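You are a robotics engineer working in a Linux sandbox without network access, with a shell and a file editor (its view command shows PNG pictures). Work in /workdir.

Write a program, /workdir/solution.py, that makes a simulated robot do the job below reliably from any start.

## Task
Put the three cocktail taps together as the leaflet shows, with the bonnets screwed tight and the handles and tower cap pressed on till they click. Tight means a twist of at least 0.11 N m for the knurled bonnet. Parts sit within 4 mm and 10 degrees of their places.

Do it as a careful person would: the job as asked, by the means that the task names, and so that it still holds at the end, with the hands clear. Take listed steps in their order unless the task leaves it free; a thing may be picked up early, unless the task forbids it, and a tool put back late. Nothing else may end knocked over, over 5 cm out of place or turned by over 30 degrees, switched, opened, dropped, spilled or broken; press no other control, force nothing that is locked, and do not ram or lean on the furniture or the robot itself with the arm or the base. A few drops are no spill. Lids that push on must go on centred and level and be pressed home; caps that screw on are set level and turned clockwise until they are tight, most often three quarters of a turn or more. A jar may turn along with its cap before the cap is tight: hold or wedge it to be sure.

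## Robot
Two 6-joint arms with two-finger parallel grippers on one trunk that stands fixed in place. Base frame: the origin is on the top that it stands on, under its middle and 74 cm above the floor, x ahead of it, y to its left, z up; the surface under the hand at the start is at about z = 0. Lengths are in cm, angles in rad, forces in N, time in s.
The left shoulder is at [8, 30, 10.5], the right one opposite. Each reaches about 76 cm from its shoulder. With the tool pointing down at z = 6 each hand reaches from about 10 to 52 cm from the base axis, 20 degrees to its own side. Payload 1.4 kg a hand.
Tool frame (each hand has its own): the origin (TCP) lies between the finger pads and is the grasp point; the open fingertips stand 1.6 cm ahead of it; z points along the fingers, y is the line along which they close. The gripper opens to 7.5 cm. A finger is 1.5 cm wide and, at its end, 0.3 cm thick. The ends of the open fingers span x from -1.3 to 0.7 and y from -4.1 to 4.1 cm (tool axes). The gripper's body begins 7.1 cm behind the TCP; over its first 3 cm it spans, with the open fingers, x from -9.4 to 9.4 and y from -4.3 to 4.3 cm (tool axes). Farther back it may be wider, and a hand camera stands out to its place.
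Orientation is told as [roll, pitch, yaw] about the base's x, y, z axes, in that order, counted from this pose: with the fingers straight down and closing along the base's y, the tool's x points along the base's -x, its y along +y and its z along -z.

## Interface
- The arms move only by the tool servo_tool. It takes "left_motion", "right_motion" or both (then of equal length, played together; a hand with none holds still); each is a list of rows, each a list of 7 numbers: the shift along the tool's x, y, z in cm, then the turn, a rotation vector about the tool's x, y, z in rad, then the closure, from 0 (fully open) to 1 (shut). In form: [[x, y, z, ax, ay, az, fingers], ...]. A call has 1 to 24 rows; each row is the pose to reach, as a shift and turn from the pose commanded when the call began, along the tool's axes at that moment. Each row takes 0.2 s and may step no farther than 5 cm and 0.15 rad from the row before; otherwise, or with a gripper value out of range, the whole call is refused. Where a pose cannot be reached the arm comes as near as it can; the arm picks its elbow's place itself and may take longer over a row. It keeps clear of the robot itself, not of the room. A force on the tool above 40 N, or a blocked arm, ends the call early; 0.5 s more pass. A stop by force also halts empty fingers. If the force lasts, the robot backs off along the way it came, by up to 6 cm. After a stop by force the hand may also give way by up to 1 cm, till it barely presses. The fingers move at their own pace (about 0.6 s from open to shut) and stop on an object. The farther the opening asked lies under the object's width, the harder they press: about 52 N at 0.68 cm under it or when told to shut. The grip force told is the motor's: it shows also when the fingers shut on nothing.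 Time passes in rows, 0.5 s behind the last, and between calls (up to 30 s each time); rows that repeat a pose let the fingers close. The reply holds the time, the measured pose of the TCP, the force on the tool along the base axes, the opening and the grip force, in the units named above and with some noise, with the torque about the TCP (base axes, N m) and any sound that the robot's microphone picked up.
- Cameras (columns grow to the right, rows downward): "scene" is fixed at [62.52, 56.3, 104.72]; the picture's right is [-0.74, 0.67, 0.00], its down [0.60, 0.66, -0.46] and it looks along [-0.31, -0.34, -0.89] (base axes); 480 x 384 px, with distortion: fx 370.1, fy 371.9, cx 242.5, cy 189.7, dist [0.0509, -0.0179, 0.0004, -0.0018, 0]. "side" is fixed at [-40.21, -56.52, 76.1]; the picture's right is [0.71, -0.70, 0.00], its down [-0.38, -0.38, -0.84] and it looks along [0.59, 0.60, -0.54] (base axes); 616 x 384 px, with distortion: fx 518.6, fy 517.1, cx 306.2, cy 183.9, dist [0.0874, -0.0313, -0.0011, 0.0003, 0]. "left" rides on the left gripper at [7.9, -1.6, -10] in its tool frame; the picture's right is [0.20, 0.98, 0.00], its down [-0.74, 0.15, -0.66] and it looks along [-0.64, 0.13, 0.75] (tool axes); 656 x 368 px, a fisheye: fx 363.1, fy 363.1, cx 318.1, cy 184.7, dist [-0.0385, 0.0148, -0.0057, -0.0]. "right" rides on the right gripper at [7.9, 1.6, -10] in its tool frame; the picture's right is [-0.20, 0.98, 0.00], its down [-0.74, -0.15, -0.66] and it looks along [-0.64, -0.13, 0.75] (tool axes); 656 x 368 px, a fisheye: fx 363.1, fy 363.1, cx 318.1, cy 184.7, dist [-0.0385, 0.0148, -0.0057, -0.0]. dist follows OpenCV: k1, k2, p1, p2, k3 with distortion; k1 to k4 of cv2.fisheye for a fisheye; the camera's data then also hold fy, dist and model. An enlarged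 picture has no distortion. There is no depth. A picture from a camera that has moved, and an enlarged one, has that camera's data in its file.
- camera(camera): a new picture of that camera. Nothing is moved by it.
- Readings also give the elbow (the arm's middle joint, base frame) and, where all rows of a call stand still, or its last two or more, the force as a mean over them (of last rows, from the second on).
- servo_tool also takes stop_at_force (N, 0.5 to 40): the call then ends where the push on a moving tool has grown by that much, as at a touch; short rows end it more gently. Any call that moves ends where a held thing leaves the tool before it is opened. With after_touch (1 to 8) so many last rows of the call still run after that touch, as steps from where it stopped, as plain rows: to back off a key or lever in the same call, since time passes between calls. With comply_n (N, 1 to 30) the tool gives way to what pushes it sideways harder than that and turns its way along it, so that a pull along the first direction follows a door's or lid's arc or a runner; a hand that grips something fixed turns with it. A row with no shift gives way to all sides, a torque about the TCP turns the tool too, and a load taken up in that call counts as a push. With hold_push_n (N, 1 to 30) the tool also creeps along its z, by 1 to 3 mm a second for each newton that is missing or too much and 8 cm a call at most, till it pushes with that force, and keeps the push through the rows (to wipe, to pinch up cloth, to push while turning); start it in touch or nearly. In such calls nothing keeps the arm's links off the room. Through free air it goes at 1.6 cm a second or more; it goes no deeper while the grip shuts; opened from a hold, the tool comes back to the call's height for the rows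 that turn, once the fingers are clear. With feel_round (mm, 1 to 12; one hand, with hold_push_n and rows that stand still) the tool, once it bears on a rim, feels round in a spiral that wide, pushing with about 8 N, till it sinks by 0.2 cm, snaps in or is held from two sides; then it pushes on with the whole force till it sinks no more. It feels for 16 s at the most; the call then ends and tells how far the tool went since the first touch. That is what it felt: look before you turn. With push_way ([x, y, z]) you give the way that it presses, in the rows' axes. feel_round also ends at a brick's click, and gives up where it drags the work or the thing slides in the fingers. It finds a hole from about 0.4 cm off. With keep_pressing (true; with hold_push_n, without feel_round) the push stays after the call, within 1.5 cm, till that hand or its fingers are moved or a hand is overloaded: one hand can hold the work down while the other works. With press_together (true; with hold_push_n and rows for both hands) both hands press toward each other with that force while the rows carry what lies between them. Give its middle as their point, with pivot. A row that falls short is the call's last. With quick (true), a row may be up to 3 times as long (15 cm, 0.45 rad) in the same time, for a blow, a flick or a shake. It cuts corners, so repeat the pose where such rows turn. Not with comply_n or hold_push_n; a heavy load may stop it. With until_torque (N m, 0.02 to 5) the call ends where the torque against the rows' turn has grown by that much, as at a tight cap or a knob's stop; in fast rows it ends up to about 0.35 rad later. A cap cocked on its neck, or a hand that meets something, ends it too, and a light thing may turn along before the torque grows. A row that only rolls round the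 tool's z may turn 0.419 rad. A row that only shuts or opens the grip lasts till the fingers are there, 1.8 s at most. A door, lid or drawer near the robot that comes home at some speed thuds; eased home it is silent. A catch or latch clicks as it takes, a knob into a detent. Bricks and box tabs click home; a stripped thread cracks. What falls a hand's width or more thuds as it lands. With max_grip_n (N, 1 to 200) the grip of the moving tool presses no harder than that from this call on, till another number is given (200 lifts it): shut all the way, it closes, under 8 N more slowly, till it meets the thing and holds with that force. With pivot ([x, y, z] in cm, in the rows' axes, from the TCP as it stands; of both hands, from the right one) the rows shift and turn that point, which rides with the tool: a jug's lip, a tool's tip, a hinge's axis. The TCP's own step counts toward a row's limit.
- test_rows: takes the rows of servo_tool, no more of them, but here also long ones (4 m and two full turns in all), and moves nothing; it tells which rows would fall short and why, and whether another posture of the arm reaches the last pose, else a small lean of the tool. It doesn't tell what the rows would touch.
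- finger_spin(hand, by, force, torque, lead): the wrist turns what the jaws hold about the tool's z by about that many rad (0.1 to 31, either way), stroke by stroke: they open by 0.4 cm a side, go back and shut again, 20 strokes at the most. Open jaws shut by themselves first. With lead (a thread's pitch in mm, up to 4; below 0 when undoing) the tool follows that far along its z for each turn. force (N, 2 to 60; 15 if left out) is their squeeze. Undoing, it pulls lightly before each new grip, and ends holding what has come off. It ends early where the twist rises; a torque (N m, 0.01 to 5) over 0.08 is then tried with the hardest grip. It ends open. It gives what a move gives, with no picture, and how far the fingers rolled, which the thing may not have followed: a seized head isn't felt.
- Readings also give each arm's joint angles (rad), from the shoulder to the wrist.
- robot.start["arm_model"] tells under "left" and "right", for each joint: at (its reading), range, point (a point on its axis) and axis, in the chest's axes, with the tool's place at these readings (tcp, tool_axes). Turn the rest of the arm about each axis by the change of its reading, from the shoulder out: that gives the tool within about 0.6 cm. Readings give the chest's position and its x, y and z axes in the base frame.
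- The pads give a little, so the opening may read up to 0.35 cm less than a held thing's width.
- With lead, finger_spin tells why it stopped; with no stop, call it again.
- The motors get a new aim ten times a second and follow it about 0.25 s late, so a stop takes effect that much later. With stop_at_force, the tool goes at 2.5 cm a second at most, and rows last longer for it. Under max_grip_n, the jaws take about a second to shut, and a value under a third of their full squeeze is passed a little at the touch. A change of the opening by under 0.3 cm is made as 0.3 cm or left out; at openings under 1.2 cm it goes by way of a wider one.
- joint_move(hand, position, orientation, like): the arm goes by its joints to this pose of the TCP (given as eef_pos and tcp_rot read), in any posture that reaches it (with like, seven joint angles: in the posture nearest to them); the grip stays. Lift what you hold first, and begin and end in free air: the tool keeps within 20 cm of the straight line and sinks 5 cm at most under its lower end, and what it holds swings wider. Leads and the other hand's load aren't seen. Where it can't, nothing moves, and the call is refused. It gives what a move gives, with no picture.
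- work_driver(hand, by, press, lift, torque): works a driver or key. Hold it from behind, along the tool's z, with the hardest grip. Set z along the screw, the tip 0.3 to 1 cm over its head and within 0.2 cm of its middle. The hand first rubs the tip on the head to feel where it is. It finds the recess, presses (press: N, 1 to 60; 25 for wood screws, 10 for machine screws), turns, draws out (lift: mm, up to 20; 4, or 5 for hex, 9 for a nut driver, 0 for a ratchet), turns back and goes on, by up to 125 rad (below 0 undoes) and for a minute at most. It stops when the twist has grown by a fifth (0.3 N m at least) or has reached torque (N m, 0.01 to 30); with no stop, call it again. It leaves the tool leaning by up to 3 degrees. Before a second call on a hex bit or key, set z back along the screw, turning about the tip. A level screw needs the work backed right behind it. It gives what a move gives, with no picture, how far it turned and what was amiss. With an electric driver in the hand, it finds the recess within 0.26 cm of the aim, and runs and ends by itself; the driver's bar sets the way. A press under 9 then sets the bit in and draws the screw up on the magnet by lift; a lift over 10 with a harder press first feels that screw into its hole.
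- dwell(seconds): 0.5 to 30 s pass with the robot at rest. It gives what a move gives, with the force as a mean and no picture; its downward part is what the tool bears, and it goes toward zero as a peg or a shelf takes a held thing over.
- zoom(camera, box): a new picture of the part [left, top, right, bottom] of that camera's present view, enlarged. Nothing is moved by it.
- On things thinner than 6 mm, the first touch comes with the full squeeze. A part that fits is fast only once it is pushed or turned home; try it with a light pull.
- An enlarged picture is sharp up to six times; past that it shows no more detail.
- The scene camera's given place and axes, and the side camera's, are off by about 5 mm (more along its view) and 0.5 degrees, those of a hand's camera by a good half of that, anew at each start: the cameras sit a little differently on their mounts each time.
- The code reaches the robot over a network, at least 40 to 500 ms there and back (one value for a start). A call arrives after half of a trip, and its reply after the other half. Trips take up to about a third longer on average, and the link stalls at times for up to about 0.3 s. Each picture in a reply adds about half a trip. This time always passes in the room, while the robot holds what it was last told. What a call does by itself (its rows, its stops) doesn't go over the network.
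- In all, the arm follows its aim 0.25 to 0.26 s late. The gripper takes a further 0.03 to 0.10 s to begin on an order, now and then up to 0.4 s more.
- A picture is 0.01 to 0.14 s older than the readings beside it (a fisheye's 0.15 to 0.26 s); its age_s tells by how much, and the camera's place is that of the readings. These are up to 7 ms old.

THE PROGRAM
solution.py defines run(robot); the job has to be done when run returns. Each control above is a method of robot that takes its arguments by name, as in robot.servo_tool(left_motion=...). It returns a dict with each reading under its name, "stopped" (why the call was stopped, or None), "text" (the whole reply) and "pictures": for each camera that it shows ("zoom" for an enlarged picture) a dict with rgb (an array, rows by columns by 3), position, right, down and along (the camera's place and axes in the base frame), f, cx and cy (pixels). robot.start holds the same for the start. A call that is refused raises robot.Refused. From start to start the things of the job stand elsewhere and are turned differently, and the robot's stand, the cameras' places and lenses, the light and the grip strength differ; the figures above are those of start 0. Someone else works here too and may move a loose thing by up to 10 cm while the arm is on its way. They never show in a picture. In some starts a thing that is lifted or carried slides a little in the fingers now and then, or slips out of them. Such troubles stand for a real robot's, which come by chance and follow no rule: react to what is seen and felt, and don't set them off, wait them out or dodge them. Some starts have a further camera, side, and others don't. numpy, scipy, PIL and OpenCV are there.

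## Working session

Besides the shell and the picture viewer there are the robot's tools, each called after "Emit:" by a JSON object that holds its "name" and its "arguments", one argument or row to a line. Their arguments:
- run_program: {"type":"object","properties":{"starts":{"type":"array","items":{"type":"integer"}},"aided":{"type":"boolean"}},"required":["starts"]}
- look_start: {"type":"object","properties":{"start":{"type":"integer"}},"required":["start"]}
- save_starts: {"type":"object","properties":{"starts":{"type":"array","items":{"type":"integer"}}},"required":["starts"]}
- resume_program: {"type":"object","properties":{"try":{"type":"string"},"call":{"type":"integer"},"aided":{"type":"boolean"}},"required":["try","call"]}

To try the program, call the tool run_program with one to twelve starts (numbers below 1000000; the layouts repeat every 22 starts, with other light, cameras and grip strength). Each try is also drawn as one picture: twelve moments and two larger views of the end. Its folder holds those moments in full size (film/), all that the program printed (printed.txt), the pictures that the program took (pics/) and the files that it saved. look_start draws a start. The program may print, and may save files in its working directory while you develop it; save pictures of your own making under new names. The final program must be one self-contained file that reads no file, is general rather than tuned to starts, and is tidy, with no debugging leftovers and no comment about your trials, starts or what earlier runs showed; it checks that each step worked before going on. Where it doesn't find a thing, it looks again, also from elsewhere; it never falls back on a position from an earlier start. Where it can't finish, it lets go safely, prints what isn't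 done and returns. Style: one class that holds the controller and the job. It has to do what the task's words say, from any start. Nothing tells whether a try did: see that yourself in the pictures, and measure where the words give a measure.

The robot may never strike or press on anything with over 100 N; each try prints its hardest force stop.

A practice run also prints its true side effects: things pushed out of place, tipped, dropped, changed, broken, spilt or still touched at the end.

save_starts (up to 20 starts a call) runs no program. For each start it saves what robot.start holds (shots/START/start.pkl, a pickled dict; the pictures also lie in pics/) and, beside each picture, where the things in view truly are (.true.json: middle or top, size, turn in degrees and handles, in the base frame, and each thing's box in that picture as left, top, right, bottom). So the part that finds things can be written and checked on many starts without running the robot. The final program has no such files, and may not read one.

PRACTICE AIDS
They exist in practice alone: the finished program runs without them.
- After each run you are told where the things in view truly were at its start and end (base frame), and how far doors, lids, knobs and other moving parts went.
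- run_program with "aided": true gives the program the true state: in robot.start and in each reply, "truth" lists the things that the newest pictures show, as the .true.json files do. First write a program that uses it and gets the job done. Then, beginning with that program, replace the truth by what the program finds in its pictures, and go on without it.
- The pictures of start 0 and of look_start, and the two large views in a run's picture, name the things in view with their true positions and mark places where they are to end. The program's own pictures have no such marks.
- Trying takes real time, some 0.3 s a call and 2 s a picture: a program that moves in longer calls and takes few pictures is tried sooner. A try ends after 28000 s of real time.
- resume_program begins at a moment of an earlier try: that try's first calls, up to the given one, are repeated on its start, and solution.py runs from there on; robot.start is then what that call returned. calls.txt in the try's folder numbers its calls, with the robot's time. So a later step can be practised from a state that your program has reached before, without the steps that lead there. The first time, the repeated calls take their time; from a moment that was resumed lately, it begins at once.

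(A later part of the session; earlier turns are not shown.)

```bash
cd /workdir && cat src/a_geom.py src/b_vision.py
```

```text
"""Assembles three cocktail taps on their tower, in the order of the leaflet.

Lengths are in cm, angles in rad unless a name says otherwise. Poses are 4 x 4 matrices.
The world frame stands on the table under the tower's column: x to the tower's back,
y to its left, z up. Things are found by fitting the edges of their shapes to pictures.
"""
from itertools import permutations, product
from types import SimpleNamespace as Record

import cv2
import numpy as np
from numpy.linalg import inv, norm
from scipy.optimize import least_squares
from scipy.spatial import ConvexHull
from scipy.spatial.distance import cdist
from scipy.spatial.transform import Rotation

X, Y, Z = np.eye(3)
DEG = np.pi / 180


# ---------------------------------------------------------------- poses

def shift(x=0.0, y=0.0, z=0.0):
    M = np.eye(4)
    M[:3, 3] = x, y, z
    return M


def turn(axis, angle):
    """Turn about coordinate axis 0, 1 or 2; the angle may be an array."""
    angle = np.asarray(angle, float)
    M = np.broadcast_to(np.eye(4), angle.shape + (4, 4)).copy()
    i, j = (axis + 1) % 3, (axis + 2) % 3
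    M[..., i, i] = M[..., j, j] = np.cos(angle)
    M[..., j, i] = np.sin(angle)
    M[..., i, j] = -np.sin(angle)
    return M


def twist(v):
    """Pose of a shift and a rotation vector."""
    M = shift(*v[:3])
    M[:3, :3] = cv2.Rodrigues(np.array(v[3:], float))[0]
    return M


def untwist(M):
    return np.concatenate([M[..., :3, 3], Rotation.from_matrix(M[..., :3, :3]).as_rotvec()], -1)


def apply(M, points):
    return np.asarray(points, float) @ M[:3, :3].T + M[:3, 3]


def heading(M):
    return np.arctan2(M[1, 0], M[0, 0])


def levelled(M, z):
    """The upright pose at height z that is nearest to M."""
    return shift(M[0, 3], M[1, 3], z) @ turn(2, heading(M))


def pointing(tilt, yaw):
    """Tool axes that point down and lean forward by tilt, facing yaw (both in degrees)."""
    return turn(2, np.multiply(yaw, DEG)) @ turn(1, np.pi - np.multiply(tilt, DEG))


def aimed(a, b):
    """A pose at point a whose z points at b."""
    d = np.subtract(b, a)
    return shift(*a) @ turn(2, np.arctan2(d[1], d[0])) @ turn(1, np.arccos(d[2] / norm(d)))


def line(A, B, step=0.5, angle=0.04):
    """Poses on the straight way from A to B, both included."""
    v = untwist(inv(A) @ B)
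    n = max(1, int(np.ceil(max(norm(v[:3]) / step, norm(v[3:]) / angle))))
    return np.array([A @ twist(v * k / n) for k in range(n + 1)])


# ---------------------------------------------------------------- arm

SIDE = {"left": 1, "right": -1}
SHOULDER, UPPER_ARM, FOREARM, WRIST, TOOL = (2.0, 0.0, 10.5), 26.40, 25.22, 7.39, (4.35, 0.0, 16.67)
LIMITS = np.array([[-2.0, -1.535, 0.1, -1.29, -1.53, -2.055], [2.0, 2.05, 2.81, 1.775, 1.53, 2.055]])
LEVERS = np.array([45.0, 45.0, 35.0, 25.0, 20.0, 14.0])     # how far each joint's turn moves the hand
STIFFNESS = np.array([200.0, 200.0, 200.0, 10.0, 10.0, 10.0])     # N m per rad that a joint lags
# An arm's flaws: shift and turn of its foot, offsets of joints two to six, sag of joints two to five per N m.
USUAL_FLAWS = np.r_[[0.0] * 11, 0.06 * DEG, 0.12 * DEG, 0.4 * DEG, 0.5 * DEG]
FLAW_SPREAD = np.r_[1.5, 1.5, 0.8, 0.015, 0.015, 0.05, [0.04] * 5, 0.05 * DEG, 0.08 * DEG, 0.2 * DEG, 0.3 * DEG]


def chain(q):
    """Frames of the six joints and the tool, in the arm's own frame, for joint angles q."""
    q = np.asarray(q)
    links = (np.eye(4), shift(*SHOULDER), shift(z=UPPER_ARM), shift(z=FOREARM), shift(z=WRIST), np.eye(4))
    frames = [np.eye(4)]
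    for i, (link, axis) in enumerate(zip(links, (2, 1, 1, 1, 0, 2))):
        frames.append(frames[-1] @ link @ turn(axis, q[..., i]))
    return frames[1:] + [frames[-1] @ shift(*TOOL)]


def solve_joints(M):
    """Joint angles for tool poses in the arm's own frame; NaN where they are too far."""
    R = M[..., :3, :3]
    wrist = M[..., :3, 3] - R @ TOOL
    swing = np.arctan2(wrist[..., 1], wrist[..., 0])
    R = turn(2, -swing)[..., :3, :3] @ R
    pitch = np.arctan2(-R[..., 0, 2], -R[..., 2, 2]) + np.pi
    r = np.hypot(wrist[..., 0], wrist[..., 1]) - SHOULDER[0] - WRIST * np.sin(pitch)
    z = wrist[..., 2] - SHOULDER[2] - WRIST * np.cos(pitch)
    c = (r * r + z * z - UPPER_ARM ** 2 - FOREARM ** 2) / (2 * UPPER_ARM * FOREARM)
    elbow = np.arccos(np.where(np.abs(c) <= 1, c, np.nan))
    lift = np.arctan2(r, z) - np.arctan2(FOREARM * np.sin(elbow), UPPER_ARM + FOREARM * np.cos(elbow))
    return np.stack([swing, lift, elbow, pitch - lift - elbow, -np.arcsin(np.clip(R[..., 1, 2], -1, 1)),
                     np.arctan2(R[..., 1, 0], R[..., 1, 1])], -1)


def spaced(path, step):
    """Postures along a path of postures, at most a step apart."""
    return np.vstack([np.linspace(a, b, 1 + int(norm((b - a) * LEVERS) / step), endpoint=False)
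                      for a, b in zip(path, path[1:])] + [path[-1]])


def gravity_torques(q):
    """What the links' weight asks of joints two to five (N m)."""
    F = chain(q)
    at = [f[..., :3, 3] for f in F]
    masses = ((1, (at[1] + at[2]) / 2, 1.3), (2, (at[2] + at[3]) / 2, 1.0), (3, at[4], 0.4),
              (4, (F[6] @ [-3.5, 0, -12, 1])[..., :3], 1.05))
    return np.stack([sum((F[i][..., :3, axis] * np.cross(c - at[i], -0.098 * m * Z)).sum(-1)
                         for j, c, m in masses if j >= i)
                     for i, axis in ((1, 1), (2, 1), (3, 1), (4, 0))], -1)


def read_pose(reply, hand):
    """The tool's pose as read, in the arm's own frame."""
    M = shift(*(np.array(reply[hand + "_eef_pos"]) - [6, 30 * SIDE[hand], 0]))
    M[:3, :3] = Rotation.from_euler("xyz", reply[hand + "_tcp_rot"]).as_matrix() @ np.diag([-1.0, 1.0, -1.0])
    return M


def hand_balls(hand, width):
    """Balls (x, y, z, radius) in the tool frame that make up the gripper."""
    finger = [(x, y, z, r) for xs, y, z, r in (
        ((0.3, -0.45), 0.15, 1.4, 0.2), ((0.2, -0.5, -1.2), 0.22, 0.6, 0.3), ((0.1, -1, -2.1), 0.35, -0.7, 0.42),
        ((-0.1, -1.7, -3.3), 0.75, -2.2, 0.7), ((-0.4, -2.3, -4.4), 1.25, -3.8, 1.0),
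        ((-0.6, -3.2, -6, -8.5), 1.4, -5.5, 1.2)) for x in xs]
    s = -SIDE[hand]
    return np.array([(x, k * (y + width / 2), z, r) for k in (1, -1) for x, y, z, r in finger]
                    + [(x, y, -7.4, 1.65) for x in (-8.4, -6.5, -4.5, -2.6, -0.7) for y in (-2.9, 0, 2.9)]
                    + [(-4.35, 0, z, 3.1) for z in (-10.5, -13, -15.5, -18)]
                    + [(x, s * x / 5, -12, 0.9) for x in (-0.5, 1.5, 3.5, 5.5)] + [(8.35, s * 1.6, -10.9, 1.7)])


FINGER_BALLS = 36
LINK_BALLS = {1: [(0, 0, z, 4.0) for z in (16, 21, 26)],
              2: [(-2, 0, z, 4.5) for z in (4, 9, 14, 19)],
              3: [(0, 0, 0, 3.6), (-4.5, 0, 2.5, 3.0), (-6.0, 0, WRIST, 3.4)]}


# ---------------------------------------------------------------- convex solids, as rows (normal, offset)

def block(lo, hi):
    return np.c_[np.vstack([np.eye(3), -np.eye(3)]), np.r_[hi, -np.array(lo)]]


def cone(r0, z0, r1, z1, n=12):
    t = np.arange(n) * 2 * np.pi / n
    slope = (r1 - r0) / (z1 - z0)
    sides = np.c_[np.cos(t), np.sin(t), np.tile([-slope, r0 * np.cos(np.pi / n) - slope * z0], (n, 1))]
    return np.vstack([sides / np.hypot(1, slope), [0, 0, 1, z1], [0, 0, -1, -z0]])


def moved(M, solids):
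    return [np.c_[S[:, :3] @ M[:3, :3].T, S[:, 3] + S[:, :3] @ M[:3, :3].T @ M[:3, 3]] for S in solids]


def rod(a, b, r, n=10):
    return moved(aimed(a, b), [cone(r, 0, r, norm(np.subtract(b, a)), n)])[0]


def distance(points, solids):
    """How far each point is from the nearest solid, or a little less."""
    S = np.vstack(solids)
    first = np.cumsum([0] + [len(s) for s in solids[:-1]])
    return np.maximum.reduceat(points @ S[:, :3].T - S[:, 3], first, 1).min(1)


def hidden(points, eye, solids, slack=0.04):
    """Which points lie behind a solid, seen from eye."""
    if not solids:
        return np.zeros(len(points), bool)
    S = np.vstack(solids)
    first = np.cumsum([0] + [len(s) for s in solids[:-1]])
    along = (eye - points) @ S[:, :3].T
    t = (S[:, 3] - slack - points @ S[:, :3].T) / np.where(np.abs(along) < 1e-9, 1e-9, along)
    enter = np.maximum.reduceat(np.where(along < -1e-9, t, 0), first, 1)
    leave = np.minimum.reduceat(np.where(along >= -1e-9, t, 1), first, 1)
    return (np.maximum(enter, 0) < np.minimum(leave, 1)).any(1)


# ---------------------------------------------------------------- shapes and their edges

def shape(solids=(), lines=(), soft=(), rings=(), cones=(), paint=()):
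    """lines: (a, b); soft: lines that look sharp only from afar; rings: (middle, axis, r, the normals (outward,
    along) of the two faces that meet there); cones, seen by their outline: (a, b, ra, rb); paint: (colour, point)."""
    return Record(solids=list(solids), lines=list(lines), soft=list(soft), rings=list(rings), cones=list(cones),
                  paint=list(paint))


def joined(*parts):
    """One shape of several (pose, shape)."""
    whole = shape()
    for M, s in parts:
        whole.solids += moved(M, s.solids)
        whole.lines += [apply(M, ends) for ends in s.lines]
        whole.rings += [(apply(M, c), M[:3, :3] @ axis, *rest) for c, axis, *rest in s.rings]
        whole.cones += [(apply(M, a), apply(M, b), ra, rb) for a, b, ra, rb in s.cones]
        whole.paint += [(colour, apply(M, p)) for colour, p in s.paint]
    return whole


def lathe(profile, paint=()):
    """A shape turned about z. Its profile of (r, z) runs up the outside and in over the top."""
    profile = np.array(profile, float)
    normals = np.diff(profile, axis=0)[:, ::-1] * [1, -1]
    normals /= norm(normals, axis=1, keepdims=True)
    rising = [(a, b) for a, b in zip(profile, profile[1:]) if b[1] > a[1]]
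    return shape(solids=[cone(*a, *b) for a, b in rising],
                 rings=[(Z * z, Z, r, (m, n)) for (r, z), m, n in zip(profile[1:], normals, normals[1:]) if m @ n < 0.87],
                 cones=[(Z * a[1], Z * b[1], a[0], b[0]) for a, b in rising], paint=paint)


def ring(middle, r):
    return middle, Z, r, ((0, 1), (0, 1))


def frame(x0, x1, y0, y1, z):
    corners = [(x0, y0, z), (x1, y0, z), (x1, y1, z), (x0, y1, z)]
    return list(zip(corners, corners[1:] + corners[:1]))


def rounded(lo, hi, r):
    """A block with rounded edges."""
    B = block(lo, hi)
    bevels = [np.r_[B[i, :3] + B[j, :3], B[i, 3] + B[j, 3] - 0.6 * r] * 0.5 ** 0.5
              for i in range(6) for j in range(i) if i % 3 != j % 3]
    corners = list(product(*zip(np.add(lo, r), np.subtract(hi, r))))
    return shape(solids=[np.vstack([B] + bevels)],
                 cones=[(a, b, r, r) for a, b in product(corners, corners)
                        if a < b and np.not_equal(a, b).sum() == 1])


def edges(s, eye, step):
    """Points along the shape's edges and outlines as seen from eye, and their directions."""
    lines = np.reshape(s.lines + (s.soft if norm(eye) > 45 else []), (-1, 2, 3))
    if s.cones:
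        a, b, ra, rb = (np.array(v, float).reshape(len(v), -1) for v in zip(*s.cones))
        length = norm(b - a, axis=1, keepdims=True)
        d = (b - a) / length
        height = ((eye - a) * d).sum(1, keepdims=True)
        u = eye - a - height * d
        far = norm(u, axis=1, keepdims=True) + 1e-9
        c = (ra + (rb - ra) * height / length) / far
        for k in (1, -1):
            w = (c * u + k * np.sqrt(np.maximum(1 - c * c, 0)) * np.cross(d, u)) / far
            lines = np.vstack([lines, np.stack([a + ra * w, b + rb * w], 1)[np.abs(c[:, 0]) < 0.98]])

    def spread(lengths):
        n = np.maximum(np.round(lengths / step), 1).astype(int)
        i = np.repeat(np.arange(len(n)), n)
        return i, ((np.arange(len(i)) - (np.cumsum(n) - n)[i] + 0.5) / n[i])[:, None]

    d = lines[:, 1] - lines[:, 0]
    i, t = spread(norm(d, axis=1))
    points, ways = lines[i, 0] + t * d[i], d[i]
    if s.rings:
        middle, axis, r, faces = (np.array(v, float) for v in zip(*s.rings))
        u = np.cross(axis, Y)
        u /= norm(u, axis=1, keepdims=True)
        i, t = spread(2 * np.pi * r)
        out = np.cos(2 * np.pi * t) * u[i] + np.sin(2 * np.pi * t) * np.cross(axis, u)[i]
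        rim = middle[i] + r[i, None] * out
        facing = (faces[i] @ np.stack([out, axis[i]], 1) @ (eye - rim)[..., None]).max((1, 2)) > 0
        points, ways = np.vstack([points, rim[facing]]), np.vstack([ways, np.cross(axis[i], out)[facing]])
    return points, ways / norm(ways, axis=1, keepdims=True)


# ---------------------------------------------------------------- pictures

def make_view(picture):
    """A pinhole picture with the camera's pose in the base frame."""
    C = shift(*picture["position"])
    C[:3, :3] = Rotation.from_matrix(np.array([picture[k] for k in ("right", "down", "along")]).T).as_matrix()
    rgb = cv2.GaussianBlur(np.ascontiguousarray(picture["rgb"]).astype(np.float32), (0, 0), 0.6)
    return Record(rgb=rgb, tone=np.sqrt(rgb + 4), f=picture["f"], middle=np.array([picture["cx"], picture["cy"]]),
                  size=np.array(rgb.shape[1::-1]), pose=C, screens=[], maps={})


def project(view, points):
    return view.middle + view.f * points[..., :2] / np.maximum(points[..., 2:], 1e-3)


def shows(view, points):
    """Which points of the world show in a view."""
    Q = apply(inv(view.pose), points)
    uv = project(view, Q)
    ok = (Q[:, 2] > 5) & ((uv > 0) & (uv < view.size)).all(1)
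    ok[ok] = ~hidden(points[ok], view.pose[:3, 3], view.screens)
    return ok


def unscreened(view):
    return Record(**{**vars(view), "screens": []})


def outline(s, M, view, spacing, clip=True):
    """The shape's edge points that show in the view: in its own frame, in the camera's,
    in pixels, and their normals in the picture."""
    N = inv(view.pose) @ M
    eye = inv(N)[:3, 3]
    P, D = edges(s, eye, spacing * norm(eye) / view.f)
    Q = apply(N, P)
    uv = project(view, Q)
    ok = Q[:, 2] > 2
    if clip:
        ok &= ((uv > 3) & (uv < view.size - 4)).all(1)
    ok[ok] = ~hidden(P[ok], eye, s.solids + moved(inv(M), view.screens))
    tangent = project(view, Q[ok] + 0.01 * D[ok] @ N[:3, :3].T) - uv[ok]
    tangent /= norm(tangent, axis=1, keepdims=True) + 1e-12
    return P[ok], Q[ok], uv[ok], tangent[:, ::-1] * [1, -1]


def edge_peaks(view, uv, normal, reach):
    """Offsets along the normals at which the picture has edges, and their weights."""
    k = np.arange(-reach - 1, reach + 1.01, 0.5)
    across = uv[:, None] + k[None, :, None] * normal[:, None]
    profile = 0
    for t in range(-2, 3):
        at = (across + t * (normal[:, ::-1] * [1, -1])[:, None]).astype(np.float32)
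        profile = profile + cv2.remap(view.tone, at, None, cv2.INTER_LINEAR, borderMode=cv2.BORDER_REPLICATE) / 5
    slope = norm(profile[:, 2:] - profile[:, :-2], axis=2)
    a, b, c = slope[:, :-2], slope[:, 1:-1], slope[:, 2:]
    peak = (b > a) & (b >= c) & (b > 0.12)
    offset = k[2:-2] + 0.25 * (a - c) / np.where(peak, a - 2 * b + c, -1e9)
    return offset, np.where(peak, b * b / (b * b + 0.25), 0)


def fit(s, M, views, spread, widths=(6, 3, 1.5, 0.8), pivot=np.eye(4), expected=None):
    """Moves a shape from pose M till its edges lie on those of the pictures. spread tells how far it may
    shift and turn about the pivot, from M or from where it is expected. Gives the pose, the share of
    the edges that was found, and how firmly the pictures fix the pose (an information matrix)."""
    prior = np.diag(np.square(2.0 / np.array(spread)))
    origin = inv((M if expected is None else expected) @ pivot)
    for width in widths:
        rows = []
        for view in views:
            P, Q, uv, normal = outline(s, M, view, 5)
            if len(P):
                g = view.f / Q[:, 2:] * np.c_[normal, -(normal * Q[:, :2]).sum(1) / Q[:, 2]]
                g = g @ (inv(view.pose) @ M @ pivot)[:3, :3]
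                rows.append((np.c_[g, np.cross(apply(inv(pivot), P), g)],
                             *edge_peaks(view, uv, normal, int(3 * width + 2))))
        if sum(len(r[0]) for r in rows) < 12:
            return Record(pose=M, match=0.0, info=np.zeros((6, 6)), count=0)
        J, offset, weight = (np.vstack(v) for v in zip(*rows))
        so_far, x = untwist(origin @ M @ pivot), np.zeros(6)
        for _ in range(8):
            near = weight * np.exp(-0.5 * ((offset - (J @ x)[:, None]) / width) ** 2)
            total = near.sum(1)
            found = total / (total + 0.15)
            info = J.T @ (J * found[:, None])
            x = np.linalg.solve(info + prior * width,
                                J.T @ ((near * offset).sum(1) / (total + 0.15)) - width * prior @ so_far)
        M = M @ pivot @ twist(x) @ inv(pivot)
    return Record(pose=M, match=found.mean(), info=info / 4, count=len(found))


def edge_maps(view, radius):
    """For eight directions, how much more than usual an edge runs that way within radius of each pixel."""
    if "edges" not in view.maps:
        gx, gy = (cv2.Sobel(view.tone, -1, *d) / 8 for d in ((1, 0), (0, 1)))
        xx, xy, yy = (cv2.GaussianBlur(v.sum(2), (0, 0), 1) for v in (gx * gx, gx * gy, gy * gy))
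        across = [xx * np.cos(a) ** 2 + xy * np.sin(2 * a) + yy * np.sin(a) ** 2 for a in np.arange(8) * np.pi / 8]
        view.maps["edges"] = [np.maximum(v - 4 * (xx + yy - v), 0) / (xx + yy + 0.12) for v in across]
    if radius not in view.maps:
        disc = cv2.getStructuringElement(cv2.MORPH_ELLIPSE, (2 * radius + 1,) * 2)
        maps = np.array([cv2.GaussianBlur(cv2.dilate(m, disc), (0, 0), 0.5 * radius + 0.3)
                         for m in view.maps["edges"]])
        usual = cv2.blur(maps.mean(0), (8 * radius + 9,) * 2)
        view.maps[radius] = np.pad(maps - usual, ((0, 0), (1, 1), (1, 1))).astype(np.float16)
    return view.maps[radius]


def colour_map(view, colour):
    """How much each pixel looks like the colour, from 0 to 1."""
    if "hues" not in view.maps:
        rgb = view.rgb + 6
        light = rgb.sum(2)
        grey = np.median((rgb / light[..., None])[::4, ::4].reshape(-1, 3), 0)
        r, g, b = np.moveaxis(rgb / np.clip(grey, (0.32, 0.32, 0.26), (0.41, 0.345, 0.35)), 2, 0)
        small = cv2.resize(light / 3, None, fx=0.125, fy=0.125, interpolation=cv2.INTER_AREA)
        around = cv2.resize(cv2.medianBlur(small.clip(0, 255).astype(np.uint8), 41), light.shape[::-1]) + 1.0
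        view.maps["hues"] = (r - b) / (r + b), (r - g) / (r + g), light / 3 / around
    if colour not in view.maps:
        warm, red, bright = view.maps["hues"]

        def rise(v, lo, hi):
            return np.clip((v - lo) / (hi - lo), 0, 1)

        view.maps[colour] = np.pad({
            "brass": lambda: rise(warm, 0.12, 0.3) * rise(red, 0.24, 0.16) * rise(red, -0.04, 0.02),
            "wood": lambda: rise(warm, 0.08, 0.18) * rise(red, 0.02, 0.07) * rise(red, 0.3, 0.22),
            "red": lambda: rise(red, 0.3, 0.4),
            "orange": lambda: rise(warm, 0.3, 0.45) * rise(red, 0.1, 0.16) * rise(red, 0.4, 0.32),
            "green": lambda: rise(red, -0.12, -0.22),
            "dark": lambda: rise(bright, 0.85, 0.6) * rise(warm, 0.25, 0.15),
            "white": lambda: rise(bright, 1.15, 1.4) * rise(warm, 0.2, 0.1)}[colour](), 1)
    return view.maps[colour]


def pixels(view, points, offsets):
    """Rows and columns, in a map with a border, of camera points shifted by each of the offsets."""
    uv = project(view, points + (offsets @ view.pose[:3, :3])[:, None])
    uv = np.clip(uv + 1.5, 0, view.size + 1).astype(int)
    return uv[..., 1], uv[..., 0]


def painted(s, M, view, offsets=np.zeros((1, 3))):
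    """How well the picture has the shape's colours at pose M shifted by each of the offsets."""
    if not s.paint:
        return np.zeros(len(offsets))
    colours, P = (np.array(v) for v in zip(*s.paint))
    N = inv(view.pose) @ M
    shown = ~hidden(P, inv(N)[:3, 3], s.solids + moved(inv(M), view.screens), 0.25)
    kinds = set(colours[shown])
    return sum((colour_map(view, c)[pixels(view, apply(N, P[shown & (colours == c)]), offsets)].mean(1)
                for c in kinds), np.zeros(len(offsets))) / max(len(kinds), 1)


def scores(s, M, views, offsets, step):
    """How well the shape fits the pictures at pose M shifted by each of the offsets, which lie step apart."""
    total = np.zeros(len(offsets))
    for view in views:
        P, Q, _, normal = outline(s, M, view, 5, clip=False)
        if len(P) < 6:
            continue
        few = slice(None, None, 1 + len(P) // 200)
        radius = int(2 ** np.clip(np.round(np.log2(0.5 * step * view.f / norm(Q.mean(0)))), 0, 4))
        way = np.round(np.arctan2(normal[few, 1], normal[few, 0]) / (np.pi / 8)).astype(int) % 8
        total += edge_maps(view, radius)[(way, *pixels(view, Q[few], offsets))].mean(1, dtype=np.float32)
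        total += 0.3 * painted(s, M, view, offsets)
    return total


def square(half, step):
    steps = np.arange(-round(half / step), round(half / step) + 1) * step
    return np.array([(x, y, 0.0) for x in steps for y in steps])


def search(s, poses, views, offsets, step, count=1, apart=3.0, allowed=None):
    """The best places of a shape, shifted from any of the poses by any of the offsets: (score, place, pose)."""
    table = np.array([scores(s, M, views, offsets, step) for M in poses])
    places = np.array([M[:3, 3] + offsets for M in poses])
    if allowed:
        table[~allowed(places.reshape(-1, 3)).reshape(table.shape)] = -9
    found = []
    while len(found) < count and table.max() > -9:
        i, j = np.unravel_index(table.argmax(), table.shape)
        found.append((table[i, j], shift(*offsets[j]) @ poses[i], poses[i]))
        table[norm(places - places[i, j], axis=2) < apart] = -9
    return found


def track(s, poses, view, reach, spread, pivot, level=False):
    """Fits a shape that lies within reach of one of the poses, the likeliest first, shifted level or across the view."""
    ray = (poses[0] @ pivot)[:3, 3] - view.pose[:3, 3]
    scale = view.f / norm(ray)
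    step = max(reach / 14, 3 / scale)
    offsets = square(reach, step)
    if not level:
        across = np.cross(ray, view.pose[:3, 0])
        offsets = offsets[:, :2] @ [v / norm(v) for v in (across, np.cross(ray, across))]
    starts = search(s, poses, [view], offsets, step, 3, 2.5 * step) + [(0, pose, pose) for pose in poses[:4]]
    widths = np.geomspace(0.9 * step * scale, 0.9, 6)
    seen = max((fit(s, M, [view], spread, widths, pivot, pose) for _, M, pose in starts), key=lambda seen: seen.match)
    seen.paint = painted(s, seen.pose, view)[0]
    seen.share = seen.count / max(len(outline(s, seen.pose, unscreened(view), 5, clip=False)[0]), 1)
    return seen
```

```bash
cd /workdir && cat src/c_shapes.py && cat params.json
```

```text
# ---------------------------------------------------------------- the things

def fingers(width):
    """The gripper's fingers in the tool frame."""
    tip, corner = ($t0x, 0, $t0z), ($b0x, 0, $b0z)
    back = [($a0x, $a0y, $a0z), ($a1x, $a1y, $a1z), ($a2x, $a2y, $a2z)]
    slant = [($b1x, $b1y, $b1z), ($b2x, $b2y, $b2z)]
    pieces = ([tip, corner, *back[:2], slant[0], (0.45, 0, -0.7), (-0.6, 0.15, 1.5), (-2.4, 0.05, -0.6)],
              [*back[1:], slant[1], (0.45, 0, -0.7), (-2.4, 0.05, -0.6), (0.4, 0.4, -6), (0.4, 2.4, -6),
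               (-7, 0.6, -6), (-7, 2.3, -6)])
    finger = shape(solids=[ConvexHull(p).equations * [1, 1, 1, -1] for p in pieces],
                   lines=[(tip, corner), (tip, back[0]), back[:2], back[1:], slant])
    hand = joined(*[(np.diag([1, k, 1, 1]) @ shift(y=width / 2), finger) for k in (1, -1)])
    hand.solids.append(block((-9.7, -6.3, -12), (1.1, 6.3, -6.0)))
    return hand


FINGERTIPS = edges(fingers(0), Z, 0.15)[0]
TAPS = (7.8, 0.0, -7.8)
NECK_X, NECK_Z, SLOT_X, SLOT_Z, COLUMN_Z, SEAT_X, PLATE_Z = $fx, 19.4, $sx, $sz, $colz, $seatx, 0.6
BADGES, FLAT = ("red", "orange", "green"), ("tray", "grate")
RACK_ROW = (7.0, 0.0, -7.0)


def tower_shape():
    top = [(-4.8, y, 18.5) for y in (-9.8, -5.5, -2.5, 2.5, 5.5, 9.8)]
    sides = [(x, y, 16.6) for x in (-6.6, -3.0) for y in (-10, -5, -3, 3, 5, 10)]
    column = [(2.6 * np.cos(a), 2.6 * np.sin(a), z) for a in np.arange(6) * 60 * DEG for z in (4, 10)]
    body = shape(
        solids=[cone($cr, 0, $cr, COLUMN_Z, 20), block((-3.2, -1.6, 15), (-1, 1.6, 18.4))],
        lines=frame(SEAT_X - $seata, SEAT_X + $seata, -$seatb, $seatb, $seatz),
        rings=[ring(Z * COLUMN_Z, $cr), ring(Z * COLUMN_Z, $cri), ring(Z * $footz, $fr)]
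        + [ring((x, y, PLATE_Z), 0.48) for x in ($wx0, $wx1) for y in ($wy, -$wy)],
        cones=[(Z * 2, Z * 19.9, $cr, $cr)],
        paint=[("brass", p) for p in top + sides + column]
        + [("dark", (x, y, PLATE_Z)) for x in (-15, -9, 1) for y in (-10, -5, 5, 10)])
    tap = shape(
        solids=[block((SLOT_X - $sw, -$sl, 18), (SLOT_X + $sw, $sl, SLOT_Z)),
                rod((NECK_X, 0, 16.5), (NECK_X, 0, NECK_Z), $fro, 12), rod((-6.5, 0, 16.4), (-11.4, 0, 16.4), 1.2),
                rod((-6.5, 0, 16.4), (-7.7, 0, 16.4), 1.6), rod((-11.2, 0, 16.4), (-12.5, 0, 15.3), 0.9, 6),
                rod((-12.6, 0, 15.6), (-13.07, 0, 12.3), 0.55, 8)],
        lines=frame(SLOT_X - $hw, SLOT_X + $hw, -$hl, $hl, SLOT_Z)
        + frame(SLOT_X - $sw, SLOT_X + $sw, -$sl, $sl, SLOT_Z),
        rings=[ring((NECK_X, 0, NECK_Z), r) for r in ($fro, $fri)],
        cones=[((NECK_X, 0, 17.7), (NECK_X, 0, NECK_Z - 0.1), $fro, $fro),
               (($sp0x, 0, 14.4), ($sp1x, 0, 12.6), $sp0r, $sp0r)])
    bar = rounded(($bx0, -$by, $bz0), ($bx1, $by, $bz1), $br)
    plate = rounded(($px0, -$py, $pz0), ($px1, $py, PLATE_Z), $pr)
    return joined(*[(np.eye(4), s) for s in (body, bar, plate)], *[(shift(y=y), tap) for y in TAPS])


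def badge_shape(colour):
    disc = lathe([(0, -$dt), ($dr, -$dt), ($dr, $dt), (0, $dt)],
                 [(colour, (x, y, z)) for x, y in ((1.5, 0), (-1.5, 0), (1.2, 1.2), (-1.2, -1.2)) for z in (0.4, -0.4)])
    tab = shape(solids=[block((-0.25, -$tabw, 0), (0.25, $tabw, 1.7))],
                lines=[((x, y, 0.2), (x, y, 1.6)) for x in (-0.25, 0.25) for y in (-$tabw, $tabw)]
                + frame(-$tabt, $tabt, -$tabb, $tabb, $tabz))
    return joined((shift(z=$dz) @ turn(1, np.pi / 2), disc), (np.eye(4), tab))


def rack_shape():
    board = shape(solids=[block((-$rx0, -$ry, 0), ($rx1, $ry, 1.4))],
                  lines=frame(-$rx0, $rx1, -$ry, $ry, 1.4) + frame(-$rx2, $rx3, -$ry2, $ry2, 0),
                  paint=[("wood", (x, y, 1.4)) for x in (-6, -2.7, 2.7, 6) for y in (-9.5, -3.5, 3.5, 9.5)])
    holder = shape(solids=[block((-0.75, -1.45, 1.4), (0.75, 1.45, $holdz))])
    return joined((np.eye(4), board), *[(shift(y=y), holder) for y in RACK_ROW])


def tray_shape():
    a, b, h = $traya, $trayb, 2.2
    walls = [block((-a, -b, 0), (a, b, 0.15))] + [block((x, -b, 0), (x + 0.15, b, h)) for x in (a - 0.15, -a)] \
        + [block((-a, y, 0), (a, y + 0.15, h)) for y in (b - 0.15, -b)]

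    def sides(a, b, z):
        return [((x, 0.6 - b, z), (x, b - 0.6, z)) for x in (a, -a)] + [((0.6 - a, y, z), (a - 0.6, y, z)) for y in (b, -b)]

    return shape(solids=walls, lines=sides($rima, $rimb, h) + sides(a, b, $trayl),
                 soft=frame(-$trayc, $trayc, -$trayd, $trayd, 0.15))


def grate_shape():
    a, b, h = $ga, $gb, $gh
    bars = shape(solids=[block((-a, -b, 0.8), (a, b, h))]
                 + [block((x - 0.2, -b, 0), (x + 0.2, b, h)) for x in (a - 0.2, 0.2 - a)],
                 lines=frame(-a, a, -b, b, h) + [((x, -b, 0), (x, b, 0)) for x in (a, -a)]
                 + [((-3.5, y + d, h), (3.5, y + d, h)) for y in np.linspace(-$gs, $gs, 18) for d in ($gw, -$gw)],
                 paint=[("dark", (x, y, h)) for x in (-3, 0, 3) for y in np.linspace(-10.5, 10.5, 8)])
    tab = rounded((-$gta, -$gtb, h), ($gta, $gtb, $gtz), 0.1)
    return joined((np.eye(4), bars), (shift(y=$gty), tab), (shift(y=-$gty), tab))


def leaflet_shape():
    corners = [(0, -21, 0.3), (0, 21, 0.3), (14.85, 21, 26), (14.85, -21, 26)]
    return shape(solids=[ConvexHull(corners + [(17, 21, 0), (17, -21, 0)]).equations * [1, 1, 1, -1]],
                 lines=zip(corners, corners[1:] + corners[:1]),
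                 paint=[("white", (14.85 * k, y, 0.4 + 25.7 * k)) for k in (0.03, 0.5, 0.97) for y in (-20, -9, 9, 20)])


SHAPES = {
    "leaflet": leaflet_shape(),
    "tower": tower_shape(), "rack": rack_shape(), "tray": tray_shape(), "grate": grate_shape(),
    **{colour: badge_shape(colour) for colour in BADGES},
    "cap": lathe([(0, 0), ($c0r, 0), ($c0r, $c0z), ($c1r, $c0z), ($c1r, $c1z), ($c2r, $c2z), (0.5, $c3z), (0, $c3z)],
                 [("brass", (x, y, 2.7)) for x in (-1.2, 1.2) for y in (-1.2, 1.2)]),
    "lever": lathe([(0, 0), ($l0r, 0), ($l1r, $l1z), ($l1r, $l2z), ($l2r, $l3z), ($l2r, $l4z), ($l3r, 4.6), (0, 4.6)]),
    "bush": lathe([(0, 0), ($ur, 0), ($ur3, $uz), ($ur2, $uH), ($uh, $uH), ($uh, 0.9)],
                  [("white", (x, y, 1.0)) for x in (-0.5, 0.5) for y in (-0.5, 0.5)]),
    "bonnet": lathe([(0, 0), ($nr, 0), ($nr, $nz), ($nr2, 2.2), ($nh, 2.2), ($nh, 2.0)], [("dark", Z * 2.2)]),
    "handle": lathe([(0, 0), ($h0r, 0), ($h0r, $h0z), ($h1r, $h0z), ($h2r, $h2z), ($h3r, $h3z), ($h4r, $h4z),
                     ($h5r, $h5z), (0.3, 8.2), (0, 8.2)]),
}
SHAPES["stocked rack"] = joined((np.eye(4), SHAPES["rack"]), *[
    (shift(x, y, 1.4), Record(**{**vars(SHAPES[kind]), "paint": []})) for y in RACK_ROW
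    for x, kind in ((0, "red"), (5.2, "handle"))])
HULLS = {kind: np.vstack([edges(s, eye, 1.5)[0] for eye in ((50, 0, 40), (-50, 0, -40))]) for kind, s in SHAPES.items()}
BOUNDS = {kind: np.percentile(points, (0, 100), axis=0) + [[-0.5], [0.5]] for kind, points in HULLS.items()}
TURNS = {"tray": 2, "grate": 2, **dict.fromkeys(("cap", "lever", "bush", "bonnet", "handle"), 36)}    # symmetry
# What a fit has to reach to count: the share of its edges found, its colours, and the share of it that shows.
PROOF = {"leaflet": (0.72, 0.4, 0.5), "stocked rack": (0.68, 0.35, 0.55), "grate": (0.7, 0, 0.45),
         "tray": (0.66, 0, 0.6), "cap": (0.65, 0.5, 0.45), "bush": (0.6, 0.5, 0.7), "bonnet": (0.52, 0, 0.75),
         "lever": (0.5, 0, 0.5), "handle": (0.6, 0, 0.5), **dict.fromkeys(BADGES, (0.55, 0.3, 0.5))}
# The things on the table, the most striking first, and the score from which a place is worth a closer look.
LIKELY = {"leaflet": 0.5, "stocked rack": 0.38, "grate": 0.42, "tray": 0.42, "cap": 0.42, "bush": 0.55, "bonnet": 0.25}
RANK = {kind: i for i, kind in enumerate(LIKELY)}
TABLE = np.array([[-38.0, -52.0], [32.0, 58.0]])       # the top about the tower; walls stand behind and to the left
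SPOTS = np.mgrid[TABLE[0, 0]:TABLE[1, 0] + 1:2, TABLE[0, 1]:TABLE[1, 1] + 1:2, 0:1][..., 0].transpose(1, 2, 0)


def thing_at(kind, pose):
    return Record(kind=kind, pose=pose, lost=pose is None, done=False)


def holds(spot, width, tilts, best, yaws=(0,), bite=0.1, floor=0.12, margin=2.2, cost=0.0, out=0 * X):
    """Ways to hold a thing, with the fingers reaching past a spot on it by bite, but no lower than floor.
    out leads away from the thing where it is held by a wall."""
    ways = []
    for tilt, yaw in product(tilts, yaws):
        pose = shift(*spot) @ pointing(tilt, yaw) @ shift(-np.clip(tilt / 100, -0.3, 0.15), 0, bite - 1.6)
        lowest = apply(pose, [(0.6, 0, 1.6), (-0.65, 0, 1.5), (-1.3, 0, 0.7)])[:, 2].min()
        ways.append(Record(pose=shift(z=max(floor - lowest, 0)) @ pose, width=width, opening=min(width + margin, 7.5),
                           cost=cost + 0.03 * abs(tilt - best), out=out))
    return ways


def faces(spots, normal, thickness):
    """Where a wall, and its like at the other side of a thing, can be pushed: (spot, way)."""
    return [(np.multiply(spot, (k, k, 1)) - way * thickness / 2, way)
            for spot in spots for k in (1, -1) for way in (normal, -normal)]


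def part(holds, squeeze, depth, lift, aside=0.0, faces=(), click=False):
    """depth: how far it goes in. lift: how far it is raised to be carried. aside: how far beside its place
    it is set down, to be pushed there."""
    return Record(holds=holds, squeeze=squeeze, depth=depth, lift=lift, aside=aside, faces=faces, click=click)


GYRATION = 7.0      # how far from their middle the friction of the tray and the grate acts
LOW, STEEP = range(-30, 50, 10), (-20, -10, 0, 10, *range(20, 55, 5))
PARTS = {
    "tray": part(holds((0, 11.87, 0), 0.35, LOW, 10, (0, 180), floor=0.65, cost=0.7, out=Y)
                 + [hold for y in (0, -8, 8) for hold in holds((4.37, y, 0), 0.35, LOW, 10, (90, -90), floor=0.65,
                                                               cost=abs(y) / 5, out=X)], 200, 0.63, 3.0, 3.7,
                 faces([(4.35, y, 1.15) for y in (0, -3, 3, -9, 9)], X, 0.3) + faces([(0, 11.85, 1.15)], Y, 0.3)),
    "grate": part(holds((0, 11, 1.85), 1.05, LOW, 15, (0, 180), floor=1.7, out=Y), 200, 1.8, 3.0, 4.0,
                  faces([(0, 11, 2.1)], Y, 1.04) + faces([(0, 11, 2.1)], X, 2.4)),
    "cap": part(holds(0.9 * Z, 5.4, STEEP, 20), 60, 0.95, 3.0, click=True),
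    "lever": part(holds(2.5 * Z, 0.8, range(15, 65, 5), 25), 40, 1.6, 3.6),
    "bush": part(holds(0.38 * Z, 1.9, STEEP, 25), 25, 3.0, 4.4),
    "bonnet": part(holds(0.5 * Z, 2.9, STEEP, 25), 40, 3.3, 4.9),
    "handle": part(holds(5.4 * Z, 2.36, range(25, 75, 5), 35, bite=0.5), 60, 1.5, 4.0, click=True),
    **dict.fromkeys(BADGES, part(holds(3.8 * Z, 0.62, range(25, 75, 5), 35, (90, -90))
                                 + holds(4.0 * Z, 5.0, range(25, 95, 5), 35, (0, 180), 0.7, margin=1.3), 40, 1.4, 3.6))}

# The leaflet's steps, each a list of parts with their places.
TAP_PARTS = {"lever": 17.8, "bush": 19.4, "bonnet": 19.1, "handle": 20.9}
THREAD = 0.5        # how far a bonnet sinks as it is screwed down
STROKE_STEP = 7.5 * DEG
STEPS = [[("tray", shift(SEAT_X, 0, PLATE_Z))], [("grate", shift(SEAT_X, 0, 1.0))], [("cap", shift(z=19.0))],
         [(colour, shift(SLOT_X, y, 18.6)) for colour, y in zip(BADGES, TAPS)]] \
    + [[(kind, shift(NECK_X, y, z)) for y in taps] for taps in (TAPS[:1], TAPS[1:]) for kind, z in TAP_PARTS.items()]
{"t0x": 0.5417, "t0z": 1.5317999999999998, "b0x": -0.633, "b0z": 1.4764, "a0x": 0.5823999999999999, "a0y": 0.2748, "a0z": 1.6021999999999998, "a1x": 0.5969, "a1y": 0.7706, "a1z": -1.1898, "a2x": 0.6053, "a2y": 2.0352, "a2z": -4.2201, "b1x": -1.2809, "b1y": -0.0145, "b1z": 0.6727000000000001, "b2x": -4.2947, "b2y": 0.1674, "b2z": -2.7293000000000003, "sp": 7.8, "fx": -10.027, "fz": 19.4, "fro": 0.999, "fri": 0.667, "sx": -4.795, "sz": 19.999, "sw": 0.685, "sl": 1.381, "hw": 0.272, "hl": 0.916, "colz": 19.965, "cr": 2.577, "cri": 2.218, "bx0": -6.561, "bx1": -3.041, "by": 10.753, "bz0": 14.701, "bz1": 18.513, "br": 0.414, "px0": -17.2755, "px1": 3.7035, "py": 13.5372, "pz": 0.372, "wx0": -4.7223, "wx1": 2.1508, "wy": 11.5453, "wz": 0.6, "wr":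 0.48, "fr": 3.4433, "footz": 1.0556, "az": 16.4, "ar": 1.1, "seatx": -12.1, "seata": 4.68, "seatb": 12.1867, "seatz": 1.2237, "sp0x": -12.6455, "sp1x": -13.0275, "sp0r": 0.507, "sp1r": 0.4601, "dr": 2.4938, "dt": 0.3093, "dz": 4.0188, "tabw": 0.88, "tabt": 0.2, "tabb": 0.8, "tabz": 0, "rx0": 7.5, "rx1": 7.5, "ry": 10.5, "rx2": 7.5, "rx3": 7.5, "ry2": 10.5, "holdz": 2.7, "traya": 4.5, "trayb": 12, "trayc": 4.249, "trayd": 11.7839, "trayz": 0.1389, "ga": 4.05, "gb": 11.5, "gh": 1.5, "gta": 1.18, "gtb": 0.52, "gtz": 3.17, "gty": 11.0, "c0r": 2.2231, "c0z": 0.8469, "c1r": 2.7, "c1z": 1.9551, "c2r": 1.7979, "c2z": 2.5909, "c3z": 2.9, "l0r": 0.55, "l1r": 0.6549, "l1z": 0.1, "l2z": 1.1886, "l2r": 0.4032, "l3z": 1.5549, "l4z": 4.4844, "l3r": 0.2769, "ur": 0.95, "uz": 0.96, "ur2": 0.91, "uz0": 1.0003, "uh": 0.5, "nr": 1.45, "nz": 1.7136, "nr2": 1.106, "nz0": 0.05, "nh": 0.4676, "h0r": 0.8874, "h0z": 1.5321, "h1r": 0.7447, "h2r": 0.9976, "h2z": 3.8, "h3r": 1.1841, "h3z": 4.9236, "h4r": 1.176, "h4z": 7.394, "h5r": 0.8787, "pz0": 0, "pr": 0.2599, "uH": 1.0, "gs": 10.57, "gw": 0.28, "rima": 4.49, "rimb": 11.99, "trayl": 0.18, "h5z": 7.9689, "ur3": 0.95}
```

```bash
cd /workdir && cat src/d_motion.py
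```

```text
class Setback(Exception):
    """A step did not go as planned and has to be tried anew."""


class TapAssembly:
    """The controller of the two arms and the job."""

    def __init__(self, robot):
        self.robot = robot
        self.reply = robot.start
        self.random = np.random.default_rng(0)
        self.sounds = []
        self.stand = np.eye(4)      # the robot's base frame in the world
        self.cameras = [Record(name=name, lens=picture)
                        for name, picture in robot.start["pictures"].items() if name not in SIDE]
        self.things = []
        self.room = []
        self.unseen = []            # where things may stand that are not found yet
        self.arms = []
        for hand in SIDE:
            arm = Record(name=hand, lens=robot.start["pictures"][hand], width=7.5, squeeze=None, held=None,
                         flaws=USUAL_FLAWS, sights=[], drift=np.eye(4), barred=[])
            arm.read = read_pose(robot.start, hand)
            arm.eye = inv(self.footing(arm) @ arm.read) @ make_view(arm.lens).pose      # the camera in the tool frame
            self.arms.append(arm)

    # ------------------------------------------------------------ where the arms truly are

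    @staticmethod
    def footing(arm):
        return shift(6, 30 * SIDE[arm.name])

    def foot(self, arm, flaws):
        return arm.drift @ self.stand @ self.footing(arm) @ twist(flaws[:6])

    @staticmethod
    def bend(q, flaws):
        """How far the joints truly stand from their readings: offsets, and sag under the links' weight."""
        return np.r_[0, flaws[6:11]] + gravity_torques(q) @ (np.eye(4, 6, 1) * flaws[11:, None])

    def frames(self, arm, q, flaws=None):
        flaws = arm.flaws if flaws is None else flaws
        foot = self.foot(arm, flaws)
        return [foot @ F for F in chain(q + self.bend(q, flaws))]

    @staticmethod
    def joints(arm):
        return solve_joints(arm.read)

    def tool(self, arm):
        return self.frames(arm, self.joints(arm))[6]

    def joints_for(self, arm, poses):
        """The readings at which the tool truly stands at these poses."""
        true = q = solve_joints(inv(self.foot(arm, arm.flaws)) @ poses)
        for _ in range(2):
            q = true - self.bend(q, arm.flaws)
        return q

    def learn(self, arm, view, seen, truly, doubt):
        """Refits the arm's flaws, given that a thing that truly stands at a pose, within doubt, was seen."""
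        cover = inv(seen.info + np.diag([0.01] * 3 + [1.0] * 3)) + np.diag(np.square(doubt))
        arm.sights.append((view.joints, inv(self.frames(arm, view.joints)[6]) @ seen.pose, inv(truly),
                           inv(np.linalg.cholesky(cover))))
        q, in_tool, back, weight = (np.array(v) for v in zip(*arm.sights))

        def misfit(flaws):
            off = weight @ untwist(back @ self.frames(arm, q, flaws)[6] @ in_tool)[..., None]
            return np.r_[off.ravel(), (flaws - USUAL_FLAWS) / FLAW_SPREAD]

        arm.flaws = least_squares(misfit, arm.flaws, x_scale=FLAW_SPREAD, loss="soft_l1", f_scale=2, max_nfev=20).x

    # ------------------------------------------------------------ keeping clear

    def balls(self, arm, q, width, load=None):
        """Middles (posture, ball, xyz) and radii of the balls that make up an arm and its load."""
        F = self.frames(arm, q)
        groups = [(6, hand_balls(arm.name, width))] + [(i, np.array(b)) for i, b in LINK_BALLS.items()]
        if load is not None:
            points = HULLS[load.kind]
            cell = max(np.ptp(points, axis=0).max() / 12, 0.7)
            points = apply(load.grip, points[np.unique(np.round(points / cell), axis=0, return_index=True)[1]])
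            groups.append((6, np.c_[points, np.full(len(points), 0.1)]))
        middles = [b[:, :3] @ np.swapaxes(F[i][:, :3, :3], 1, 2) + F[i][:, None, :3, 3] for i, b in groups]
        return np.concatenate(middles, 1), np.concatenate([b[:, 3] for _, b in groups])

    def clearance(self, arm, q, width, load=None, but=(), finesse=1.0, alone=False):
        """The least gap between the arm and anything else in each posture, joint limits included.
        The fingers' gap counts finesse times."""
        wrist = SHOULDER[0] + np.sin(q[:, 1:4].cumsum(1)) @ [UPPER_ARM, FOREARM, WRIST]
        gap = np.nan_to_num(np.minimum(150 * np.minimum(q - LIMITS[0], LIMITS[1] - q).min(1), wrist - 4), nan=-9.0)
        for barred in arm.barred:
            gap = np.minimum(gap, norm((q - barred) * LEVERS, axis=1) - 3)
        ok = gap > 0
        if not ok.any():
            return gap
        middles, radii = self.balls(arm, q[ok], width, load)
        far = middles[..., 2].copy()
        for S in self.room + self.unseen:
            far = np.minimum(far, (middles @ S[:, :3].T - S[:, 3]).max(2))
        for thing in self.things:
            if thing.lost or thing is arm.held or any(thing is b for b in but):
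                continue
            local = apply(inv(thing.pose), middles)
            lo, hi = BOUNDS[thing.kind]
            near = np.maximum(lo - local, local - hi).max(2) < radii + 3
            if near.any():
                far[near] = np.minimum(far[near], distance(local[near], SHAPES[thing.kind].solids))
        for other in self.arms:
            if other is not arm and not alone:
                their, sizes = self.balls(other, self.joints(other)[None], other.width, other.held)
                near = np.maximum(their[0].min(0) - middles, middles - their[0].max(0)).max(2) < 12
                far[near] = np.minimum(far[near], (cdist(middles[near], their[0]) - sizes - 2).min(1, initial=99))
        far -= radii
        far[:, :FINGER_BALLS] *= finesse
        upper = np.flatnonzero(radii == LINK_BALLS[1][0][3])
        hand = middles[:, FINGER_BALLS:upper[0], None] - middles[:, None, upper]
        own = (norm(hand, axis=3) - radii[FINGER_BALLS:upper[0], None] - radii[upper]).min((1, 2))
        gap[ok] = np.minimum(np.minimum(gap[ok], far.min(1)), own)
        return gap

    def route(self, arm, start, goal):
        """Postures between which the arm goes freely from start to goal."""
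        ends = np.array([start, goal])
        slack = self.clearance(arm, ends, arm.width, arm.held) - 0.15

        def blocked(q):
            away = norm((q[:, None] - ends) * LEVERS, axis=2)
            return self.clearance(arm, q, arm.width, arm.held) < np.minimum((slack + 0.12 * away).min(1), 2.2)

        def free(path):
            q = spaced(path, 1.5)
            return not (blocked(q[::5]).any() or blocked(q).any())

        def grow(tree, target):
            branch = min(tree, key=lambda branch: norm((branch[-1] - target) * LEVERS))
            q = spaced([branch[-1], target], 1.5)
            stops = np.flatnonzero(blocked(q))
            tree.append(branch + [q[max(stops[0] - 2, 0)] if len(stops) else target])
            return not len(stops)

        if free(ends):
            return ends
        vias = start + self.random.random((2000, 1)) * (goal - start) \
            + self.random.normal(size=(2000, 6)) * np.minimum(np.linspace(0.1, 4, 2000), 0.8)[:, None]
        near = vias[:250][~blocked(vias[:250])]
        near = near[norm((near[:, None] - ends) * LEVERS, axis=2).sum(1).argsort()]
        path = next((path for via in near if free(path := np.array([start, via, goal]))), None)
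        trees = [[start]], [[goal]]
        for n, via in enumerate(vias[150:] if path is None else ()):
            ours, theirs = trees[n % 2], trees[1 - n % 2]
            grow(ours, np.clip(via, *LIMITS))
            if grow(theirs, ours[-1][-1]):
                path = np.array(trees[0][-1] + trees[1][-1][-2::-1])
                break
        if path is None:
            raise Setback("no free way for the %s arm" % arm.name)
        for _ in range(min(12 * len(path), 90)):         # takes out detours, of all joints or of some
            q = spaced(path, 5)
            i, j = np.sort(self.random.integers(len(q), size=2))
            some = self.random.random(6) < self.random.choice((0.3, 1))
            q[i:j + 1] = np.where(some, np.linspace(q[i], q[j], j + 1 - i), q[i:j + 1])
            if j > i + 1 and free(q[i:j + 1]):
                path = q
        return path

    # ------------------------------------------------------------ moving

    def call(self, name, **arguments):
        reply = getattr(self.robot, name)(**arguments)
        if "t" in reply:
            self.reply = reply
            for arm in self.arms:
                arm.read = read_pose(reply, arm.name)
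        self.sounds += [line for line in reply["text"].splitlines() if line.startswith("heard")]
        return reply

    def play(self, arm, poses, **options):
        """Sends poses in the arm's own frame as rows. Gives why the arm stopped short, if it did."""
        closure = 1 - (arm.width if arm.squeeze is None else arm.squeeze) / 7.5
        aim = arm.read
        poses = [P for A, B in zip([aim, *poses], poses) for P in line(A, B, 4.5, 0.145)[1:]]
        for i in range(0, len(poses), 24):
            rows = [[*map(float, untwist(inv(aim) @ P)), float(closure)] for P in poses[i:i + 24]]
            reply = self.call("servo_tool", **{arm.name + "_motion": rows}, **options)
            aim = poses[i:i + 24][-1]
            stop = reply["stopped"] or next((k for k in reply if "out of reach" in k), None)
            if stop:
                return stop
        return None

    def travel(self, arm, goal):
        """Goes to a posture by a free way."""
        self.swing(arm, self.route(arm, self.joints(arm), goal))

    def swing(self, arm, path):
        q = spaced(path, 0.3)
        poses = chain(q)[6]
        steps = untwist(inv(poses[:-1]) @ poses[1:])
        way = np.r_[0, np.maximum(norm(steps[:, :3], axis=1) / 3.0, norm(steps[:, 3:], axis=1) / 0.11).cumsum()]
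        marks = np.linspace(0, way[-1], 2 + int(way[-1]))[1:]
        rows = list(poses[np.searchsorted(way, marks - 1e-9)])
        stop = self.play(arm, rows + rows[-1:] * 2)
        if stop:
            ahead = norm((q - self.joints(arm)) * LEVERS, axis=1).argmin() + 12
            arm.barred.append(q[min(ahead, len(q) - 1)])
            raise Setback("the %s arm stopped on its way: %s" % (arm.name, stop))

    def slide(self, arm, goal, step=1.0, rest=2, **options):
        """Moves the tool straight to a pose in the world. Gives why it stopped short, if it did."""
        q = self.joints_for(arm, goal)
        if not ((q > LIMITS[0] - 0.005) & (q < LIMITS[1] + 0.005)).all():
            raise Setback("a pose is out of the %s arm's reach" % arm.name)
        rows = list(line(arm.read, chain(q)[6], step, 0.06)[1:])
        return self.play(arm, rows + rows[-1:] * rest, **options)

    def open_to(self, arm, width):
        if arm.squeeze is not None or abs(width - arm.width) > 0.05:
            arm.width, arm.squeeze = width, None
            self.play(arm, [arm.read] * 2)
```

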